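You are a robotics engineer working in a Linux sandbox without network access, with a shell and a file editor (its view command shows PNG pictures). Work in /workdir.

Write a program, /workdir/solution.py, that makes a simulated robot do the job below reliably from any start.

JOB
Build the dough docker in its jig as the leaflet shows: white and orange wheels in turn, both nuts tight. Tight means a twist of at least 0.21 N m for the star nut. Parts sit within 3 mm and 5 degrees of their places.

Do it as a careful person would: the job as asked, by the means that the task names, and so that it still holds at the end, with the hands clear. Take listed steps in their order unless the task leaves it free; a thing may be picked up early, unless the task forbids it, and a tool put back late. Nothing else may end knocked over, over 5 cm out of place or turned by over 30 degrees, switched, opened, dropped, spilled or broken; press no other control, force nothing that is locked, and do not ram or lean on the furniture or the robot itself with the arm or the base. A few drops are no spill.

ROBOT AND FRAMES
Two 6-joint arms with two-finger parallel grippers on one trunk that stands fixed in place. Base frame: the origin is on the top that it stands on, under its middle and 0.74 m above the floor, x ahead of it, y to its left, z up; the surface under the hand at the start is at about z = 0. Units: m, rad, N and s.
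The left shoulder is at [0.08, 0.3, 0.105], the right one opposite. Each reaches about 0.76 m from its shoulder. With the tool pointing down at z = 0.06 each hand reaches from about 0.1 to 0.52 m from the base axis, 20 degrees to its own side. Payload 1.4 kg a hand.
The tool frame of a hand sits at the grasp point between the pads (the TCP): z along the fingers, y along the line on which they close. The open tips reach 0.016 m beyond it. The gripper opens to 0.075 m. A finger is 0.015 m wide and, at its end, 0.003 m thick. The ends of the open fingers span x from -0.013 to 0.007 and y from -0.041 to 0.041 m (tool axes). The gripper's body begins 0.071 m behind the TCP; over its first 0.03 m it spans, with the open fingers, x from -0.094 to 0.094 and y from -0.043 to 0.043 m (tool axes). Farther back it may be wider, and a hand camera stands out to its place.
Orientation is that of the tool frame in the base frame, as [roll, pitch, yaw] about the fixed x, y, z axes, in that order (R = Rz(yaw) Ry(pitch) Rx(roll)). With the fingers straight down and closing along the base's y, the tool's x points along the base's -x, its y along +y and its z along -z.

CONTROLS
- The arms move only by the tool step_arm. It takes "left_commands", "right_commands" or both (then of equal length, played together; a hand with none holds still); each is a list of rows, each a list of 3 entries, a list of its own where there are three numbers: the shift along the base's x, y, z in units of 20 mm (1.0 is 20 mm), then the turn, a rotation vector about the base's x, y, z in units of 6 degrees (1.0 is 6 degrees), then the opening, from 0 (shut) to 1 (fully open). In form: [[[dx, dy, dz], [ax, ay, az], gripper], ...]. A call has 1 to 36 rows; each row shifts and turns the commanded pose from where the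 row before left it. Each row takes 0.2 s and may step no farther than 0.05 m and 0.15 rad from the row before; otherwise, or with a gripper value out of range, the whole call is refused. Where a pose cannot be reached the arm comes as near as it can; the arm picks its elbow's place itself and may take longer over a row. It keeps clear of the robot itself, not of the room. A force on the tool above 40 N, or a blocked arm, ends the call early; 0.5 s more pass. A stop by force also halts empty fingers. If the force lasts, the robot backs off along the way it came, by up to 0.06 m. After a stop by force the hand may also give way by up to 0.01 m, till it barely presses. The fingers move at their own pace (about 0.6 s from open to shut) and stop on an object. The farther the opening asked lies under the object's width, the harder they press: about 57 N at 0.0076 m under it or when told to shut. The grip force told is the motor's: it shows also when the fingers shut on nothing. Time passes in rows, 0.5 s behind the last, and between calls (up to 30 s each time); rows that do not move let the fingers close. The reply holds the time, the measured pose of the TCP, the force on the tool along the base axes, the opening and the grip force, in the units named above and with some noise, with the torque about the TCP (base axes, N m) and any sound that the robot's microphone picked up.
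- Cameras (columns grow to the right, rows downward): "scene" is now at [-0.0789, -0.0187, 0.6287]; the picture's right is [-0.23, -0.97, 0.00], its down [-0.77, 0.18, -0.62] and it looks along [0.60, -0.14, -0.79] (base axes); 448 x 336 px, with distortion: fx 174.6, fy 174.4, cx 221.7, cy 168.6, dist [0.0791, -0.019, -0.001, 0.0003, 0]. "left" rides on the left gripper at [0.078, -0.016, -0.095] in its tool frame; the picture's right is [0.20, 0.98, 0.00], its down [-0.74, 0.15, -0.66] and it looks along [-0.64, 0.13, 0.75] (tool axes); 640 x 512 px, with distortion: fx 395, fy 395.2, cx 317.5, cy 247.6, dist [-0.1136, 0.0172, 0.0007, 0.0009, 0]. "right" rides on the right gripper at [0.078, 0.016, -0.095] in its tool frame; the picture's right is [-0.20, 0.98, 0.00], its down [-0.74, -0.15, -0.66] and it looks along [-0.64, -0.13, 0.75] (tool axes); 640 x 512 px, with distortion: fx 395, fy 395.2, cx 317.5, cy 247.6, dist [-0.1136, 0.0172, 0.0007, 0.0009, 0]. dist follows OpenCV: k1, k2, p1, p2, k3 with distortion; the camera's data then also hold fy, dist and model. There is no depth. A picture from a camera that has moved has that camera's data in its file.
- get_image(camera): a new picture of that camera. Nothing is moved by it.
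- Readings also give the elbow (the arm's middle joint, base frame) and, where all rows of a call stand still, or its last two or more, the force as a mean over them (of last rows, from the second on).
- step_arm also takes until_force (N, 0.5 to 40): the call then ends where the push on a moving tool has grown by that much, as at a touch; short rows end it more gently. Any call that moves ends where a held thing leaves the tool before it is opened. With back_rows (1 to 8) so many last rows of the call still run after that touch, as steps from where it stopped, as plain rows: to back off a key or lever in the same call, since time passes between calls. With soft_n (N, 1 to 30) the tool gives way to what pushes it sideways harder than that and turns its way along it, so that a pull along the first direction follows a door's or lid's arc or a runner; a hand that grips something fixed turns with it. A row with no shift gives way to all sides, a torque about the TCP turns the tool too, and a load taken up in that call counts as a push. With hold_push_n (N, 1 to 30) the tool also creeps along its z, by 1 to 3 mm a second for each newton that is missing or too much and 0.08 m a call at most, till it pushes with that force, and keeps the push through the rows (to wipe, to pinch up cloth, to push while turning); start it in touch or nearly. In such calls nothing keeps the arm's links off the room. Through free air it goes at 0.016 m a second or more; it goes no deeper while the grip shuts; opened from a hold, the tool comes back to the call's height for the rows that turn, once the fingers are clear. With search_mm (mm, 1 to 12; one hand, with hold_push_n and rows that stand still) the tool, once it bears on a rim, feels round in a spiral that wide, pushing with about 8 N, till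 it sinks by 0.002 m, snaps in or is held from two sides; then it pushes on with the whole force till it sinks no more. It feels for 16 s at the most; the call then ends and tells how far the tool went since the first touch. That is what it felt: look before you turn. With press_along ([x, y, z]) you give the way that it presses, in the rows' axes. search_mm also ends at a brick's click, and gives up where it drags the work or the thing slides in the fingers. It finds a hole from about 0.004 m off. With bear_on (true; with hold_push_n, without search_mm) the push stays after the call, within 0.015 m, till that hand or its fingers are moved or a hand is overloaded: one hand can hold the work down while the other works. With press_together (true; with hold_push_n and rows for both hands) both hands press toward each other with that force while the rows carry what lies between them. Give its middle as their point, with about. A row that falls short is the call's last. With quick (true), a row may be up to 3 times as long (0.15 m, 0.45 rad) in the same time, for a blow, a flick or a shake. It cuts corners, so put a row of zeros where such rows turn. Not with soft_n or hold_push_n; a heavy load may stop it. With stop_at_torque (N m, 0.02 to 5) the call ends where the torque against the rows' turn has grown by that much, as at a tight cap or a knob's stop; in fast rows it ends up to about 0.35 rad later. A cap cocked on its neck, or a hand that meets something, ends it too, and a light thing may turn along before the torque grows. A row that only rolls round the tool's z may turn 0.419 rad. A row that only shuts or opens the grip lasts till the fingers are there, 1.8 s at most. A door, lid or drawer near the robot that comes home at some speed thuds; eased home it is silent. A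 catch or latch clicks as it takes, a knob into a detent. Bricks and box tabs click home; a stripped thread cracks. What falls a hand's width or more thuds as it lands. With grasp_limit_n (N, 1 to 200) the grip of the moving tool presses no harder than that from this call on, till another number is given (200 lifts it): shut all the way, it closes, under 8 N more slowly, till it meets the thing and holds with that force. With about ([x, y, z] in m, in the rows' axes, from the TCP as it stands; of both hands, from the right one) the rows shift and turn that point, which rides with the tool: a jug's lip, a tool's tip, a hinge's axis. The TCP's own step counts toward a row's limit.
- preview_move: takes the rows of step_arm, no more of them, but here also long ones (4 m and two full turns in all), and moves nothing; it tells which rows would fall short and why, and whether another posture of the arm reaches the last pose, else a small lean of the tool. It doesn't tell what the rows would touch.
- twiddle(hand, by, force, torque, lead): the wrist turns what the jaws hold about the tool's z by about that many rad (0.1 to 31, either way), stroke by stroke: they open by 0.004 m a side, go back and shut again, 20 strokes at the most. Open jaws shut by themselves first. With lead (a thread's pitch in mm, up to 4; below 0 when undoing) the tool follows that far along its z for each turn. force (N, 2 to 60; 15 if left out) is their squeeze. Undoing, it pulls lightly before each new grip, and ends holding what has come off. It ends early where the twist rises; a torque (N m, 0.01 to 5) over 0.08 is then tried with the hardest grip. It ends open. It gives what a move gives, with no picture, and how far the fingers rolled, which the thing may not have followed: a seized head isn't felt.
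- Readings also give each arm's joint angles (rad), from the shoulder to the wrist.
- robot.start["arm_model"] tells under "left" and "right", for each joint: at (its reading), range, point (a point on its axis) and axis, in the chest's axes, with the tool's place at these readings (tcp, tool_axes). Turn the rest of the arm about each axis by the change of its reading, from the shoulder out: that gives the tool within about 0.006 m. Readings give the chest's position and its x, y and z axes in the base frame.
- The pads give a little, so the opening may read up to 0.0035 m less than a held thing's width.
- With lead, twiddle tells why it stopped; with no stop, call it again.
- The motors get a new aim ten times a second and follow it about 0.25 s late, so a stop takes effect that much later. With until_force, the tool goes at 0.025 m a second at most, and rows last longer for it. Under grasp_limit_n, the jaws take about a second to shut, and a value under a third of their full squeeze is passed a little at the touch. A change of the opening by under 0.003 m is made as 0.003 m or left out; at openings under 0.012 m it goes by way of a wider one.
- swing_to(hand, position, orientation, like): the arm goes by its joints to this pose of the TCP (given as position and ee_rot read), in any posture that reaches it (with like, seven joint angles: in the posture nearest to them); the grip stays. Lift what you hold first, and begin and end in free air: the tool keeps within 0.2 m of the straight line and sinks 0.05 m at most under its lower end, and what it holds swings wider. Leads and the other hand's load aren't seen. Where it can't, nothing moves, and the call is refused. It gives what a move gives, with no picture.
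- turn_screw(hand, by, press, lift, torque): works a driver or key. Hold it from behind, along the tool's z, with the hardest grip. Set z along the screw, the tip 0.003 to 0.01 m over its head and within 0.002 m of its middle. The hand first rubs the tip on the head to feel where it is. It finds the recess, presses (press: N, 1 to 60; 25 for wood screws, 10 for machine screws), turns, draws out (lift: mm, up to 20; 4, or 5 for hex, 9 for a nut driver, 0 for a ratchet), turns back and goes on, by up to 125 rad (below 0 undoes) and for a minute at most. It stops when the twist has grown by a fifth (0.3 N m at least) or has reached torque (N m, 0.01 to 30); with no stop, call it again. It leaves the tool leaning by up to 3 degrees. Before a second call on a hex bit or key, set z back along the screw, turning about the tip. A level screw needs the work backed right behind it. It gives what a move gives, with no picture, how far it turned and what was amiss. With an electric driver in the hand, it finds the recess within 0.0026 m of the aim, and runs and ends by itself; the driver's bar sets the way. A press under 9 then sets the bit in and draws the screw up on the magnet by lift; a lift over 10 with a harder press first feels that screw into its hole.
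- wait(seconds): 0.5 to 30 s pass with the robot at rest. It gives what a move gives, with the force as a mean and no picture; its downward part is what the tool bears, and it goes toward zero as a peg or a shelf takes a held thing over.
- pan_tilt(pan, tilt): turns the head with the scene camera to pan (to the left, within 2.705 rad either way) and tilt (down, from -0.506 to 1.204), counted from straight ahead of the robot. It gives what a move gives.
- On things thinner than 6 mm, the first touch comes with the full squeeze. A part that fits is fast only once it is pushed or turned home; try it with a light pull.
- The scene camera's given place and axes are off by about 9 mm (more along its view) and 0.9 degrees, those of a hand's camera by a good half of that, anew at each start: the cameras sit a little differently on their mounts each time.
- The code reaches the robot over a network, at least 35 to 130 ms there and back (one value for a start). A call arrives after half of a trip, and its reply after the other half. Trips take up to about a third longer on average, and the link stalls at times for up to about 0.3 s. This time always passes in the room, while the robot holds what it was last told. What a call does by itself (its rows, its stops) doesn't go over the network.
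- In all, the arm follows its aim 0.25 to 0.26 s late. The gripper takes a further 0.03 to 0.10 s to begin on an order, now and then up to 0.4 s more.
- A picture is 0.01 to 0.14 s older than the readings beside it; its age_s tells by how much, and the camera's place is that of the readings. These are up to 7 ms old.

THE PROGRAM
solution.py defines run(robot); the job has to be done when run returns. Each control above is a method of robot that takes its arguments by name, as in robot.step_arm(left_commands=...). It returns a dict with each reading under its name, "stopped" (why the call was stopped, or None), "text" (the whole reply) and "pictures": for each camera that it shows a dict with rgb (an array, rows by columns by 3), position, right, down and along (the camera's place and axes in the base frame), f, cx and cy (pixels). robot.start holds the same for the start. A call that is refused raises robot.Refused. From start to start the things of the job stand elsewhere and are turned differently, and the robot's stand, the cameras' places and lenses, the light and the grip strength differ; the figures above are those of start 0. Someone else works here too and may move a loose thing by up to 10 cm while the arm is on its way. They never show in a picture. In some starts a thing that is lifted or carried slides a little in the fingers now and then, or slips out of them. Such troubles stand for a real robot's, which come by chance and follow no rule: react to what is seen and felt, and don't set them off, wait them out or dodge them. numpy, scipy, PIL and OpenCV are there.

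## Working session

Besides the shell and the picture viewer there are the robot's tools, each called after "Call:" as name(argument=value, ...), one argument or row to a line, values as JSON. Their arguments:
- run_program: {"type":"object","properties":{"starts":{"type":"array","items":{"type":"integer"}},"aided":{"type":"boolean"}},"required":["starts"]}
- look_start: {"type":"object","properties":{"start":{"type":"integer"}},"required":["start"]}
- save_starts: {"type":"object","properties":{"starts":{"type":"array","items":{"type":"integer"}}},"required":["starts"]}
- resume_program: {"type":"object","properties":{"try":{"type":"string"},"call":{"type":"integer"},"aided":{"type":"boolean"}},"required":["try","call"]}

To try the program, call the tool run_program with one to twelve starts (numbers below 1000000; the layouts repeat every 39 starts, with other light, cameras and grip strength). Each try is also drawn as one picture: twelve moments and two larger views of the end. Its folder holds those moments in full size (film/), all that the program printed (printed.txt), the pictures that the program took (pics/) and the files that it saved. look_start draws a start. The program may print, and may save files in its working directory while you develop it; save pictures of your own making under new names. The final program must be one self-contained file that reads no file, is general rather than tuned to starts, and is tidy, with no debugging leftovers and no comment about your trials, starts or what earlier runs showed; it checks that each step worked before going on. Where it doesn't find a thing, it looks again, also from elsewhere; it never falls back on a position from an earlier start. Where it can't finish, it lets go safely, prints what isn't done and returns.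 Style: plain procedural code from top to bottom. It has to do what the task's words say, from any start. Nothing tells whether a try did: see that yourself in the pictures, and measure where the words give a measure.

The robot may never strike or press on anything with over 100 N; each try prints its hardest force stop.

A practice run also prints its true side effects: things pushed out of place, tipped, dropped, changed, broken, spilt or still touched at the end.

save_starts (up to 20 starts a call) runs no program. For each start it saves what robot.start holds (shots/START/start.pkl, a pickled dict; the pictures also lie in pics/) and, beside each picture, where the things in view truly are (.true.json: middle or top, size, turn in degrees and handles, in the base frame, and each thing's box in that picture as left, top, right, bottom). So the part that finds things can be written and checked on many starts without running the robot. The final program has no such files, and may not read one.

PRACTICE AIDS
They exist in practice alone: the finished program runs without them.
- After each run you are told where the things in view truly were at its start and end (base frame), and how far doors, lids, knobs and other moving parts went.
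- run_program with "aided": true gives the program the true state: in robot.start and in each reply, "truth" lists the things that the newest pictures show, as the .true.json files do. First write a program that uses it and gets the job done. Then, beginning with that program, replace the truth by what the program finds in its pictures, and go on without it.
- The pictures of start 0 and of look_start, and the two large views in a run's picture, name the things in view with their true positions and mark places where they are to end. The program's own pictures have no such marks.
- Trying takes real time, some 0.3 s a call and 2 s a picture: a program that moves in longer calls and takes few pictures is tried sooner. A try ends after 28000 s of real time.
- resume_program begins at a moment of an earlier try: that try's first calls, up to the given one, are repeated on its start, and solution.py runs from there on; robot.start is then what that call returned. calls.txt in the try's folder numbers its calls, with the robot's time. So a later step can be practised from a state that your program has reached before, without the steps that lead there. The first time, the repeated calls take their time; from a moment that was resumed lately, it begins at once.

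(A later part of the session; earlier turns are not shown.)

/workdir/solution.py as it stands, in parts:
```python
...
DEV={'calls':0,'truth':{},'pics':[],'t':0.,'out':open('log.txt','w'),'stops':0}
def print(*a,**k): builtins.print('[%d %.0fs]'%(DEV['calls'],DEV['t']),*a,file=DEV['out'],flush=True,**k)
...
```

```bash
cd /workdir && cat > dev/final.sh <<'E'
#!/bin/bash
cd /workdir; cat src/*.py | grep -v '# DEV$' > solution.py; python3 -m py_compile solution.py && wc -l solution.py
E
chmod +x dev/final.sh; dev/final.sh; grep -n -i -E 'DEV|debug|say\(|mm\(|feel\(|pickle|open\(|truth|checkpoint' solution.py; python3 -m pyflakes solution.py 2>&1 | head; awk 'length>130{print FILENAME": "FNR": "length}' solution.py; grep -n 'print(' solution.py; head -5 solution.py; cat src/d_vision.py src/e_calib.py
```

```text
2240 solution.py
python3.13: No module named pyflakes
1589:        print("The", arm["held"]["kind"], "has slipped out of the fingers.")
2230:            print("The jig was not found.")
2232:        print("The robot refused a move:", refusal)
2236:        print("The robot refused to take its hands clear:", refusal)
2238:        print("Not done:", ", ".join(f"{colour or 'long'} {kind}" for kind, colour, _, _ in steps))
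2240:        print("The docker is built and both nuts are tight.")
from itertools import combinations

import numpy as np
import cv2
from scipy.spatial import ConvexHull


# ---------------------------------------------------------------- seeing

MOUNT = {"left": pose([0.0778, -0.0161, -0.0946], turn(Z, 78.3 * DEG) @ turn(X, -41.03 * DEG)),
         "right": pose([0.0779, 0.0161, -0.0952], turn(Z, 101.7 * DEG) @ turn(X, -41.03 * DEG))}
# Colours relative to the table's, as logarithms of red / green, green / blue and green.
COLOURS = {"table": [(0, 0, 0.2), (0, 0, -0.1), (0, 0.05, -0.45)], "white": [(-0.14, -0.26, 0.2), (-0.14, -0.26, -0.15)],
           "orange": [(0.44, 0.43, -0.5)], "blue": [(-0.58, -0.8, -0.55)],
           "black": [(-0.15, -0.3, -0.8), (-0.15, -0.3, -1.3)], "brown": [(0.1, -0.17, -0.9)], "wood": [(0.14, 0.1, -0.3)]}
PREPARED = {}


def mount(hand):
    return nudged(MOUNT[hand], ERRORS[hand][3])


def place_view(view):
    hand = view["hand"]
    view["tool"] = forward(hand, view["motors"] + link_errors(hand, view["motors"], view["slack"]))
    view["camera"] = view["tool"] @ mount(hand)


def to_pixels(view, points):
    """Pixels of points given in the base frame; far outside the picture if they are out of sight."""
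    local = apply(inverse(view["camera"]), points)
    depth = np.maximum(local[:, 2], 1e-4)
    x, y = local[:, 0] / depth, local[:, 1] / depth
    r = np.minimum(x * x + y * y, 3)
    k1, k2, p1, p2 = view["dist"][:4]
    scale = 1 + k1 * r + k2 * r * r
    return np.c_[x * scale + 2 * p1 * x * y + p2 * (r + 2 * x * x),
                 y * scale + p1 * (r + 2 * y * y) + 2 * p2 * x * y] * view["lens"][[0, 1], [0, 1]] + view["lens"][:2, 2]


def on_level(view, pixels, height):
    """Where the rays through pixels meet a level plane; NaN above the horizon."""
    flat = cv2.undistortPoints(np.array(pixels, float).reshape(-1, 1, 2), view["lens"], view["dist"])[:, 0]
    rays = np.c_[flat, np.ones(len(flat))] @ view["camera"][:3, :3].T
    reach = (height - view["camera"][2, 3]) / rays[:, 2]
    return view["camera"][:3, 3] + rays * np.where(reach > 0, reach, np.nan)[:, None]


def in_picture(pixels, border=4):
    return ((pixels > border) & (pixels < np.array([639, 511]) - border)).all(1)


def tones_of(view):
    smooth = np.log(cv2.GaussianBlur(np.asarray(view["rgb"], np.float32), (0, 0), 1.14) + 3)
    return np.dstack([smooth[..., 0] - smooth[..., 1], smooth[..., 1] - smooth[..., 2], smooth[..., 1]])


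def table_tone(view):
    """The colour that the table has in most pictures of this view's camera."""
    return np.median(ARM[view["hand"]]["tones"], axis=0).astype(np.float32)


def make_view(hand, picture):
    arm = ARM[hand]
    camera = pose(picture["position"], Rotation.from_matrix(
        np.array([picture["right"], picture["down"], picture["along"]]).T).as_matrix())
    view = {"hand": hand, "motors": backward(hand, camera @ inverse(MOUNT[hand]), as_read=True), "rgb": picture["rgb"],
            "slack": arm["slack"].copy(), "width": arm["width"], "dist": np.array(picture["dist"], float), "sightings": [],
            "lens": np.array([[picture["f"], 0, picture["cx"]], [0, picture["fy"], picture["cy"]], [0, 0, 1]])}
    place_view(view)
    sample = tones_of(view)[::4, ::4].reshape(-1, 3)
    woody = sample[(sample[:, 0] + sample[:, 1] > 0.3) & (sample[:, 1] > 0.18) & (sample[:, 1] < 0.75)]
    woody = woody[woody[:, 2] >= np.median(woody[:, 2]) - 0.15] if len(woody) else sample
    if len(woody) > 2500 or not arm["tones"]:
        arm["tones"].append(np.median(woody, axis=0))
    return view


def prepared(view):
    """A view's picture evened out for brightness, and how clear its edges are for eight directions of their normal."""
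    if PREPARED.get("view") is not view:
        image = np.sqrt((cv2.GaussianBlur(np.asarray(view["rgb"], np.float32), (0, 0), 0.7) + 3) / np.exp(table_tone(view)[2]))
        dx, dy = (cv2.Sobel(cv2.GaussianBlur(image, (0, 0), 1.0), -1, *order) / 8 for order in ((1, 0), (0, 1)))
        xx, xy, yy = (dx * dx).sum(2), (dx * dy).sum(2), (dy * dy).sum(2)
        maps = []
        for angle in np.arange(8) * np.pi / 8:
            c, s = np.cos(angle, dtype=np.float32), np.sin(angle, dtype=np.float32)
            across = c * c * xx + 2 * c * s * xy + s * s * yy
            maps.append(np.maximum(3 * across - 2 * (xx + yy), 0) / (xx + yy + np.float32(0.02 ** 2)))
        PREPARED.update(view=view, image=image, edges=np.array(maps))
    return PREPARED


def unhidden(view, model, where, points, blockers):
    """Which points of a shape at a pose are in sight of the camera."""
    eye = view["camera"][:3, 3]
    world = apply(where, points)
    keep = in_picture(to_pixels(view, world))
    for other, place, margin in [(model, where, -0.0003)] + [(*blocker, 0.0012) for blocker in blockers]:
        back = inverse(place)
        keep[keep] = ~hidden(other, apply(back, eye), apply(back, world[keep]), margin)
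    return keep


def visible_edges(view, model, where, blockers):
    """The edge points that show in a view. Their last column tells which of them lie on the outline."""
    edges = model["edges"]
    rays = apply(inverse(where), view["camera"][:3, 3]) - edges[:, :3]
    rays /= np.linalg.norm(rays, axis=1)[:, None]
    one, other = (rays * edges[:, 6:9]).sum(1), (rays * edges[:, 9:12]).sum(1)
    drawn = (one * other < 0) | (edges[:, 12] > 0) & (np.minimum(one, other) > 0.2)
    edges = np.c_[edges, one * other < 0][drawn & (np.abs((rays * edges[:, 3:6]).sum(1)) < 0.95)]
    return edges[unhidden(view, model, where, edges[:, :3], blockers)]


def edge_pixels(view, where, edges):
    """Pixels and outward normals of edge points. Blur draws an outline in by a fifth of a pixel."""
    pixels, along, outward = (to_pixels(view, apply(where, edges[:, :3] + 1e-4 * step))
                              for step in (0, edges[:, 3:6], edges[:, 6:9] + edges[:, 9:12]))
    normals = (along - pixels)[:, ::-1] * [-1, 1] / np.linalg.norm(along - pixels, axis=1)[:, None]
    normals[((outward - pixels) * normals).sum(1) < 0] *= -1
    return pixels - 0.2 * normals * edges[:, -1:], normals


def nearest_edges(view, pixels, normals, reach):
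    """Offset along each normal to the likeliest edge in the picture, and that edge's clearness (0 to 1)."""
    offsets = np.arange(-np.ceil(2 * reach) - 1, np.ceil(2 * reach) + 1.1, 0.5)
    line = pixels[:, None] + offsets[:, None] * normals[:, None]
    image = prepared(view)["image"]
    profile = sum(cv2.remap(image, (line + side * normals[:, None, ::-1] * [-1, 1]).astype(np.float32), None,
                            cv2.INTER_LINEAR, borderMode=cv2.BORDER_REPLICATE) for side in (-1, 0, 1)) / 3
    slope = np.linalg.norm(profile[:, 2:] - profile[:, :-2], axis=2)
    left, middle, right = slope[:, :-2], slope[:, 1:-1], slope[:, 2:]
    peak = offsets[2:-2] + 0.25 * (left - right) / np.minimum(left - 2 * middle + right, -1e-9)
    clear = np.where((middle >= left) & (middle >= right), middle ** 2 / (middle ** 2 + 0.035 ** 2), 0)
    pick = np.arange(len(pixels)), (clear * np.sqrt(middle) * np.exp(-0.5 * (peak / reach) ** 2)).argmax(1)
    return np.where(clear[pick] > 0, peak[pick], 0), clear[pick]


def refine(view, model, where, expected, spread, blockers=(), reach=3.0, swell=0.0):
    """Fits a shape's edges to the picture. The columns of `spread` are ways in which it may be off the expected pose.

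    The whole outline may seem swollen or shrunk by about `swell` pixels.
    """
    prior = np.linalg.inv(spread @ spread.T)
    for reach in np.geomspace(reach, 0.9, 7):
        edges = visible_edges(view, model, where, blockers)
        if len(edges) < 12:
            return None
        pixels, normals = edge_pixels(view, where, edges)
        offsets, clear = nearest_edges(view, pixels, normals, reach)
        moves = [np.tile(axis, (len(edges), 1)) for axis in np.eye(3)] + [np.cross(a, edges[:, :3]) for a in np.eye(3)]
        moved = np.array([to_pixels(view, apply(where, edges[:, :3] + 1e-5 * move)) for move in [0] + moves])
        slopes = ((moved[1:] - moved[0]) * normals).sum(2).T / 1e-5
        trust = clear * np.where(edges[:, 2] < 0.0005, 0.15, 1) / 0.7 ** 2
        misses, swelling = offsets, swell * edges[:, -1]
        for _ in range(3):
            weights = trust / (1 + (misses / (0.7 * reach)) ** 2) ** 2
            shared = weights * swelling / (1 + weights @ swelling ** 2)
            weighted = weights[:, None] * (slopes - np.outer(swelling, shared @ slopes))
            information, pull = weighted.T @ slopes, weighted.T @ offsets
            step = np.linalg.solve(information + prior, pull + prior @ difference(where, expected))
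            misses = offsets - slopes @ step
            misses -= swelling * (shared @ misses)
        where = nudged(where, step)
    return {"pose": where, "information": information, "pull": pull - information @ step, "count": len(edges),
            "debug": (pixels, normals, misses, clear, edges), "slopes": slopes,  # DEV
            "score": np.mean(clear * (np.abs(misses) < 1.0))}


def colour_map(view, colour):
    if "colours" not in view:
        tones = tones_of(view) - table_tone(view)
        gaps = [np.min([((tones - np.float32(c)) ** 2) @ np.float32([1, 1, 0.12]) for c in shades], axis=0)
                for shades in COLOURS.values()]
        view["colours"] = np.argmin(gaps, axis=0).astype(np.uint8)
    return (view["colours"] == list(COLOURS).index(colour)).astype(np.float32)


def silhouette(view, placed):
    """The pixels that shapes at their poses cover."""
    mask = np.zeros((512, 640), np.uint8)
    for model, where in placed:
        for corners in model["solids"]:
            outline = np.clip(to_pixels(view, apply(where, corners)), -5000, 5000)
            cv2.fillConvexPoly(mask, cv2.convexHull(outline.round().astype(np.int32)), 1)
    return mask


def colour_share(view, model, where, colour, blockers=()):
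    """How much of what surely shows a shape at this pose has the colour."""
    points = model["skin"][unhidden(view, model, where, model["skin"], blockers)]
    u, v = to_pixels(view, apply(where, points)).round().astype(int).T
    shown = colour_map(view, colour)[v, u][cv2.erode(silhouette(view, [(model, where)]), np.ones((7, 7)))[v, u] > 0]
    return shown.sum() / (len(shown) + 2)


def search(view, model, guess, radius, yaws=(0,), colour=None, blockers=()):
    """The pose near a guess, shifted level and turned about the vertical, that matches the picture best."""
    centre = apply(guess, model["skin"].mean(0))
    spot = to_pixels(view, centre[None])
    reach = int(min(radius * view["lens"][0, 0] / np.linalg.norm(centre - view["camera"][:3, 3]), 70)) + 1
    maps = prepared(view)["edges"]
    if colour:
        maps = maps * (0.3 + 0.7 * cv2.dilate(colour_map(view, colour), np.ones((5, 5))))
    maps = np.pad(maps, ((0, 0), (reach, reach), (reach, reach)))
    best = (0, None)
    for yaw in yaws:
        where = pose(centre) @ pose(rotation=turn(Z, yaw)) @ pose(-centre) @ guess
        edges = visible_edges(view, model, where, blockers)
        if len(edges) < 12:
            continue
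        pixels, normals = edge_pixels(view, where, edges[::1 + len(edges) // 150])
        bins = np.round(np.arctan2(normals[:, 1], normals[:, 0]) * 8 / np.pi).astype(int) % 8
        votes = sum(maps[b, v:v + 2 * reach + 1, u:u + 2 * reach + 1] for b, (u, v) in zip(bins, pixels.round().astype(int)))
        votes = cv2.GaussianBlur(votes, (0, 0), 0.8) / (len(pixels) + 10)
        _, score, _, shift = cv2.minMaxLoc(votes)
        if score > best[0]:
            rays = on_level(view, np.vstack([spot, spot + shift - reach]), centre[2])
            best = (score, pose(rays[1] - rays[0]) @ where)
    return best[1] if best[1] is not None and np.isfinite(best[1]).all() else None


def blobs(view, mask, height, least, most):
    """Middles (at a height) of the patches in a mask that are between `least` and `most` square millimetres big."""
    _, _, stats, middles = cv2.connectedComponentsWithStats(mask.astype(np.uint8))
    found = []
    for area, spot in zip(stats[1:, 4], on_level(view, middles, height)[1:]):
        size = area * (1000 * np.linalg.norm(spot - view["camera"][:3, 3]) / view["lens"][0, 0]) ** 2
        if least < size < most and 0 < spot[0] < 0.68 and abs(spot[1]) < 0.9:
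            found.append(spot)
    return found


# For each kind: middle height, apparent size (mm2), yaws to try (degrees), search radius.
LOOKS = {"jig": (0.02, 17000, range(-45, 46, 3), 0.06), "rack": (0.02, 11000, range(-45, 46, 3), 0.06),
         "side arm": (0.006, 1900, range(-90, 90, 6), 0.015), "wheel": (0.014, 1100, range(0, 36, 6), 0.008),
         "nut": (0.012, 750, range(0, 60, 15), 0.006)}
KINDS = (("wheel", "white"), ("wheel", "orange"), ("side arm", "blue"), ("nut", "black"))


def standing(sink, lean):
    """How far a thing on the table may lie from a first guess."""
    return np.diag([0.02, 0.02, sink, lean, lean, 0.3])


def fit_near(view, kind, colour, guess, radius, yaws, spread, blockers=(), least=0.5):
    """The fitted thing near a guess, or None if the picture does not bear it out."""
    model = SHAPES[kind]
    where = search(view, model, guess, radius, yaws, colour, blockers)
    fit = None if where is None else refine(view, model, where, where, spread, blockers, 3 + 250 * min(spread[2, 2], 0.02))
    if fit and fit["score"] > least and colour_share(view, model, fit["pose"], colour, blockers) > 0.5:
        return dict(fit, kind=kind, colour=colour)
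    return None


def detect(view, kind, colour, spread, blockers=()):
    """All things of a kind that stand on the table in this view."""
    height, size, yaws, radius = LOOKS[kind]
    middle = SHAPES[kind]["skin"].mean(0) * [1, 1, 0]
    mask = cv2.morphologyEx(colour_map(view, colour), cv2.MORPH_OPEN, np.ones((5, 5)))
    fits = [fit_near(view, kind, colour, pose(spot * [1, 1, 0] - middle), radius, np.array(yaws) * DEG, spread, blockers)
            for spot in blobs(view, mask, height, 0.4 * size, 2.2 * size)]
    return [fit for fit in fits if fit]


# ---------------------------------------------------------------- calibrating arms and cameras
# Every sighting of the jig or of a part that lies on the table tells something about the
# arms' errors. All of them are solved together with the jig's place by least squares.

VIEWS = []
WORLD = {"jig": None, "things": [], "hands": [], "places": [], "missed": [], "first views": [],
         "wall": np.full(200, 0.44), "bare": np.zeros((200, 80), bool)}
VIEW_SPREAD = np.array([0.09, 0.02, 0.02, 0.04, 0.04, 0.04]) * DEG  # of the joints, from one view to the next


def add_sighting(view, fit):
    """Keeps a fit as a measurement in the camera's frame. Of a part, only its height and lean are known."""
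    covariance = np.linalg.inv(fit["information"] + np.eye(6))
    ray = np.r_[apply(inverse(fit["pose"]), view["camera"][:3, 3]), 0, 0, 0]
    doubt = np.array([0.3, 0.3, 0.25, 1.5, 1.5, 0.7] if fit["kind"] == "jig" else [1e3, 1e3, 0.25, 15, 15, 1e3]) / 1000
    doubt = np.diag(doubt ** 2) + np.outer(ray, ray) * 0.002 ** 2 * (fit["kind"] != "jig")
    view["sightings"].append({"of jig": fit["kind"] == "jig", "seen": inverse(view["camera"]) @ fit["pose"],
                              "offset": covariance @ fit["pull"],
                              "whiten": np.linalg.cholesky(np.linalg.inv(covariance + doubt)).T})
    if not any(view is other for other in VIEWS):
        VIEWS.append(view)


def levelled(where, height=0.0):
    return pose([*where[:2, 3], height], turn(Z, np.arctan2(where[1, 0], where[0, 0])))


def effect(where, axes, pivots):
    """How turning about these axes moves a thing, as columns of six numbers in its own axes."""
    return np.c_[np.cross(axes, where[:3, 3] - pivots) @ where[:3, :3], axes @ where[:3, :3]].T


def effect_of_nudge(where, frame):
    return np.c_[np.r_[where[:3, :3].T @ frame[:3, :3], np.zeros((3, 3))], effect(where, frame[:3, :3].T, frame[:3, 3])]


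def weighed(slope, values):
    """Whitened values, less the part that the joints' scatter explains."""
    wobble = slope[:, :6] * VIEW_SPREAD
    return np.linalg.solve(np.eye(len(slope)) + wobble @ wobble.T, values)


def view_equations(view, tolerance):
    """Misfits of a view's sightings and their slopes: by its arm's 30 errors, then by the jig's x, y and yaw.

    A sighting counts for less as its squared misfit passes the tolerance.
    """
    hand, misfits, slopes = view["hand"], [], []
    place_view(view)
    _, places, axes = chain(hand, backward(hand, view["tool"]))
    for sighting in view["sightings"]:
        seen, whiten = view["camera"] @ sighting["seen"], sighting["whiten"]
        misfit = whiten @ (difference(seen, WORLD["jig"] if sighting["of jig"] else levelled(seen)) - sighting["offset"])
        slope = whiten @ np.hstack([effect(seen, axes, places) * cause for cause in error_causes(hand, view["motors"])]
                                   + [effect_of_nudge(seen, frame) for frame in (view["camera"], pose(BASE[hand]))]
                                   + [-np.eye(6)[:, [0, 1, 5]] * sighting["of jig"]])
        trust = 1 / np.sqrt(1 + misfit @ weighed(slope, misfit) / tolerance)
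        sighting["surprise"] = misfit @ weighed(slope, misfit)  # DEV
        misfits.append(trust * misfit)
        slopes.append(trust * slope)
    return np.concatenate(misfits), np.vstack(slopes)


def calibrate(rounds=2, tolerance=25.0):
    for _ in range(rounds):
        stiffness = np.r_[ERROR_SPREAD.ravel(), ERROR_SPREAD.ravel(), 1, 1, 1] ** -2.0
        normal = np.diag(stiffness)
        pull = stiffness * np.r_[np.ravel([USUAL_ERRORS - ERRORS[hand] for hand in HANDS]), 0, 0, 0]
        for view in filter(lambda view: view["sightings"], VIEWS):
            misfit, slope = view_equations(view, tolerance)
            columns = np.r_[np.arange(30) + 30 * HANDS.index(view["hand"]), 60:63]
            normal[np.ix_(columns, columns)] += slope.T @ weighed(slope, slope)
            pull[columns] += slope.T @ weighed(slope, misfit)
        step = np.linalg.solve(normal, pull)
        for i, hand in enumerate(HANDS):
            ERRORS[hand] += step[30 * i:30 * i + 30].reshape(5, 6)
        if WORLD["jig"] is not None:
            WORLD["jig"] = nudged(WORLD["jig"], np.r_[step[60:62], 0, 0, 0, step[62]])
    WORLD["normal"] = normal  # DEV
    for view in VIEWS:
        place_view(view)
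```

```bash
cd /workdir && sed -n 1,60p src/f_plan.py; cat src/g_tray.py
```

```text
# ---------------------------------------------------------------- keeping clear of things

LOW_THINGS = 0.055  # whatever else lies about near the parts is lower than this
MIRROR = {"left": np.ones(6), "right": np.array([-1, 1, 1, 1, -1, -1])}
PARKED = {hand: MIRROR[hand] * [0.6, -0.5, 0.1, 1.3, 0, 0] for hand in HANDS}
OTHER = {"left": "right", "right": "left"}
# Points on the robot: on the wrist's motors in the frame of the fourth link, all others in the tool frame.
MOTOR_SKIN = thinned(shape(lathe((31, 38), (31, 94), sides=12),
                           lathe((33, -38), (33, 38), sides=12)[:, [0, 2, 1]] - 74 * X)["skin"], 0.014)
WRIST_SKIN = thinned(shape(box((-94, 10), (-50, 50), (-100, -59)), lathe((30, -190), (30, -100), sides=12) - 44 * X)["skin"],
                     0.011)
CAMERA_SKIN = thinned(shape(box((72, 104), (0, 32), (-122, -88)),
                            np.vstack([box([-15], (-4, 4), (-132, -124)), box([80], (12, 20), (-112, -104))]))["skin"], 0.011)
FINGER_SKIN = np.vstack([thinned(FINGERS[1]["skin"], 0.009), FINGERS[1]["skin"][FINGERS[1]["skin"][:, 2] > 0]])


def aimed(point, azimuth, tilt, pad=(0, 0, 0)):
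    """Tool poses that bring a point of the pads to a point, pointing down and by `tilt` toward the azimuth."""
    return pose(point, turn(Z, azimuth) @ turn(Y, np.pi - tilt)) @ pose(-np.asarray(pad, float))


def raised(t, height):
    return pose(np.multiply.outer(height, Z)) @ t


def heading(t):
    return np.arctan2(t[..., 1, 0], t[..., 0, 0])


def placed_things(but=()):
    """Shapes and poses of the jig and of all known things that no hand holds."""
    skipped = list(but) + [arm["held"] for arm in ARM.values()]
    things = [(SHAPES[thing["kind"]], thing["pose"]) for thing in WORLD["things"]
              if not any(thing is other for other in skipped)]
    return things + [(SHAPES["jig"], WORLD["jig"])] * (WORLD["jig"] is not None and "jig" not in skipped)


def room_at(points, obstacles, far=0.04):
    """Distance of points to the nearest obstacle, up to `far`."""
    flat = points.reshape(-1, 3)
    room = np.full(len(flat), far)
    low, high = flat.min(0), flat.max(0)
    for model, where in obstacles:
        middle = apply(where, model["middle"])
        if np.linalg.norm(middle - np.clip(middle, low, high)) < np.linalg.norm(model["half"]) + far:
            local = apply(inverse(where), flat)
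            outside = np.linalg.norm(np.maximum(np.abs(local - model["middle"]) - model["half"], 0), axis=1)
            near = np.flatnonzero(outside < room)
            room[near] = np.minimum(room[near], np.maximum(distance_to(model, local[near]), outside[near] - 1e-9))
    return room.reshape(points.shape[:-1])


def rod_distance(points, a, b):
    a, along = a[..., None, :], (b - a)[..., None, :]
    share = np.clip(((points - a) * along).sum(-1) / (along * along).sum(-1), 0, 1)
    return np.linalg.norm(points - a - share[..., None] * along, axis=-1)




# ---------------------------------------------------------------- finding parts that have fallen

SEEN_SIZES = {"bolt": 1000, "handle": 3900, "side arm": 1900, "wheel": 1100, "nut": 750}  # mm2


def fallen(thing):
    """Whether a thing lies or leans instead of standing."""
    return thing["pose"][2, 2] < 0.985


def cover_best(clues, kind, spot):
    """The pose near a spot at which a part lies best within its colour in all views, from ever finer random trials."""
    random, skin = np.random.default_rng(0), SHAPES[kind]["skin"]
    points = thinned(skin, 0.007) - skin.mean(0)
    azimuth, lean, spin = random.normal([0, np.pi / 2 * (kind in LONG), 0], [9, 0.2 if kind in LONG else 0.4, 9], (1500, 3)).T
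    poses = pose(spot + random.normal(0, 0.008, (1500, 3)), turn(Z, azimuth) @ turn(X, lean) @ turn(Z, spin))
    for size in np.geomspace(1, 0.08, 10):
        placed = apply(poses, points)
        cost = -1000 * np.minimum(placed[..., 2].min(1), 0)
        for view, misses in clues:
            u, v = np.clip(to_pixels(view, placed.reshape(-1, 3)).round(), 0, [639, 511]).astype(int).T
            cost += misses[v, u].reshape(len(poses), -1).mean(1)
        best = poses[cost.argsort()[:15]]
        steps = random.normal(0, size, (375, 6)) * random.random((375, 1)) * (np.arange(375) > 0)[:, None]
        poses = np.repeat(best, 25, axis=0) @ pose(0.012 * steps[:, :3], rotmat(0.25 * steps[:, 3:]))
    return best[0] @ pose(-skin.mean(0))


def fit_in_views(views, part, where):
    """The pose near a guess at which a part's edges fit several views best, and how well they fit."""
    model = SHAPES[part["kind"]]
    axes = effect_of_nudge(np.eye(4), pose(model["middle"]))
    doubt = axes @ np.diag([0.0007] * 3 + [0.005] * 3) ** 2 @ axes.T
    for size in (1, 1, 0.6, 0.4, 0.2):
        spread = size * axes * [0.003, 0.003, 0.003, 0.1, 0.1, 0.3]
        fits = [refine(view, model, where, where, spread, in_the_way(view, [part]), 2 + 4 * size) for view in views]
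        normal, pull = np.linalg.inv(spread @ spread.T), np.zeros(6)
        for fit in filter(None, fits):
            covariance = np.linalg.inv(fit["information"] + np.eye(6))
            weight = fit["score"] ** 2 * np.linalg.inv(covariance + doubt)
            normal, pull = normal + weight, pull + weight @ (difference(where, fit["pose"]) + covariance @ fit["pull"])
        where = nudged(where, np.linalg.solve(normal, pull))
    return np.mean([fit["score"] if fit else 0 for fit in fits]), where


def rested(part, where):
    """A pose, raised or lowered a little so that the part just touches what lies under it."""
    poses = raised(where, np.arange(-0.004, 0.0041, 0.0005))
    points = apply(poses, SHAPES[part["kind"]]["skin"])
    clear = np.minimum(points[..., 2], room_at(points, placed_things([part]))).min(1) > -0.0004
    return poses[clear.argmax()] if clear.any() and not clear[0] else where


def pose_near(clues, part, spot):
    """How well a part fits near a spot, and its pose there."""
    kind, model = part["kind"], SHAPES[part["kind"]]
    guess = cover_best(clues, kind, spot)
    views = [view for view, _ in clues]
    views.sort(key=lambda view: -unhidden(view, model, guess, model["skin"], in_the_way(view, [part])).sum())
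    guesses = spun(guess, np.arange(3 if GRIPS[kind]["turns"] > 2 else 1) * 2 * np.pi / 3 / GRIPS[kind]["turns"])
    if kind == "bolt":
        guesses = np.vstack([guesses, guesses @ pose(BOLT_TIP, turn(X, np.pi))])
    return max((fit_in_views(views[:4], part, guess) for guess in guesses), key=lambda option: option[0])


def shown_share(views, part, where):
    """How much of a part at this pose has its colour, in the views that show most of it."""
    model = SHAPES[part["kind"]]
    shares = []
    for view in views:
        fingers = [(solid, view["tool"] @ place) for solid, place in gripper(view["width"])]
        if unhidden(view, model, where, model["skin"], fingers).mean() > 0.25:
            shares.append(colour_share(view, model, where, part["colour"] or "white", fingers))
    return np.percentile(shares, 75) if shares else 0


def find_fallen(views, part):
    """Looks for a part that lies anyhow among the job's things. True if it finds it."""
    kind, clues, spots = part["kind"], [], []
    for view in views:
        known = [placed for placed in in_the_way(view, [part, "jig"]) if placed[0] is not SHAPES["rack"]]
        covered = cv2.dilate(silhouette(view, known), np.ones((7, 7))) > 0
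        covered[[0, -1]] = covered[:, [0, -1]] = True
        mask = cv2.medianBlur(colour_map(view, part["colour"] or "white"), 3) * ~covered
        clues.append((view, np.where(covered, 2, np.minimum(cv2.distanceTransform(np.uint8(mask == 0), cv2.DIST_L2, 3), 15))))
        spots += blobs(view, mask, 0.015, 0.35 * SEEN_SIZES[kind], 2.2 * SEEN_SIZES[kind])
    area = area_between(WORLD["places"] + [BASE[hand] for hand in WORLD["hands"]], 10)
    spots, options = [spot for spot in spots if area[cell_of(spot)]], []
    for _ in range(6):
        group = max(([other for other in spots if np.linalg.norm(other - spot) < 0.03] for spot in spots), key=len, default=[])
        if len(group) < 2:
            break
        spot = np.median(group, axis=0)
        spots = [other for other in spots if np.linalg.norm(other - spot) > 0.035]
        options.append(pose_near([clue for clue in clues if in_picture(to_pixels(clue[0], spot[None]))[0]], part, spot))
        print("  fallen?", kind, spot, len(group), round(options[-1][0], 2), [round(shown_share(some, part, options[-1][1]), 2) for some in (views, WORLD["first views"])])  # DEV
    options = [(score, where) for score, where in options if score > 0.4 and (kind not in LONG or abs(where[2, 2]) < 0.7)
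               and shown_share(views, part, where) > 0.35 + shown_share(WORLD["first views"], part, where)]
    if options:
        part["pose"] = rested(part, max(options, key=lambda option: option[0])[1])
        print("  lies at", apply(part["pose"], SHAPES[kind]["middle"]) * 1000, part["pose"][:3, 2])  # DEV
        part.pop("slot", None)
        WORLD["things"][:] = [thing for thing in WORLD["things"] if thing is not part] + [part]
    return bool(options)


def find_strays(views):
    """Looks for all parts that are missing or may have left their places. True if it finds them all."""
    strays = [part for part in IN_RACK if "handled" in part and "seat" not in part]
    strays += [{"kind": kind, "colour": colour} for kind, colour in KINDS for _ in range(missing(kind, colour))]
    return all([find_fallen(views, part) for part in strays])
```

```bash
cd /workdir && python - <<'E'
s=open('src/a_kin.py').read()
if not s.startswith('"""'):
    s='''"""Builds the dough docker in its jig: two bolts, a side arm, five wheels, the handle, a side arm and two nuts.

The hand cameras find the things and calibrate the arms. Each part is then taken, found again in the hand, lowered
into its place and looked at there. After a mishap all loose things are looked for anew.
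"""

'''+s
    open('src/a_kin.py','w').write(s)
E
dev/final.sh
cat > dev/lint.py <<'E'
import ast,builtins,re,symtable
src=open('/workdir/solution.py').read(); tree=ast.parse(src)
top=symtable.symtable(src,'s','exec'); G={s.get_name() for s in top.get_symbols() if s.is_assigned() or s.is_imported() or s.is_namespace()}
def walk(t):
    for s in t.get_symbols():
        if s.is_global() and s.is_referenced() and s.get_name() not in G and not hasattr(builtins,s.get_name()): print('undefined',t.get_name(),s.get_name())
    for c in t.get_children(): walk(c)
walk(top)
loads=[n.id for n in ast.walk(tree) if isinstance(n,ast.Name) and isinstance(n.ctx,ast.Load)]
print('unused globals',[g for g in G if g not in loads])
for f in tree.body:
    if isinstance(f,ast.FunctionDef):
        L={n.id for n in ast.walk(f) if isinstance(n,ast.Name) and isinstance(n.ctx,ast.Load)}
        S={n.id for n in ast.walk(f) if isinstance(n,ast.Name) and isinstance(n.ctx,ast.Store)}|{a.arg for a in f.args.args}
        u=[x for x in S-L if x!='_']
        if u: print('unused in',f.name,u)
names=[f.name for f in tree.body if isinstance(f,ast.FunctionDef)]
print('dups',{n for n in names if names.count(n)>1})
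keys=set(re.findall(r'"([a-z ]+)"\s*[:\]]',src))
print('keys used once',[k for k in keys if src.count('"%s"'%k)==1])
E
python dev/lint.py; python -c "
import sys; sys.path.insert(0,'/workdir'); import solution; print('ok')"
```

```text
2246 solution.py
unused globals ['run']
dups set()
keys used once ['down', 'pictures', 'azimuths', 'image', 'position', 'fy', 'text', 'f', 'along', 'cx', 'cy']
ok
```

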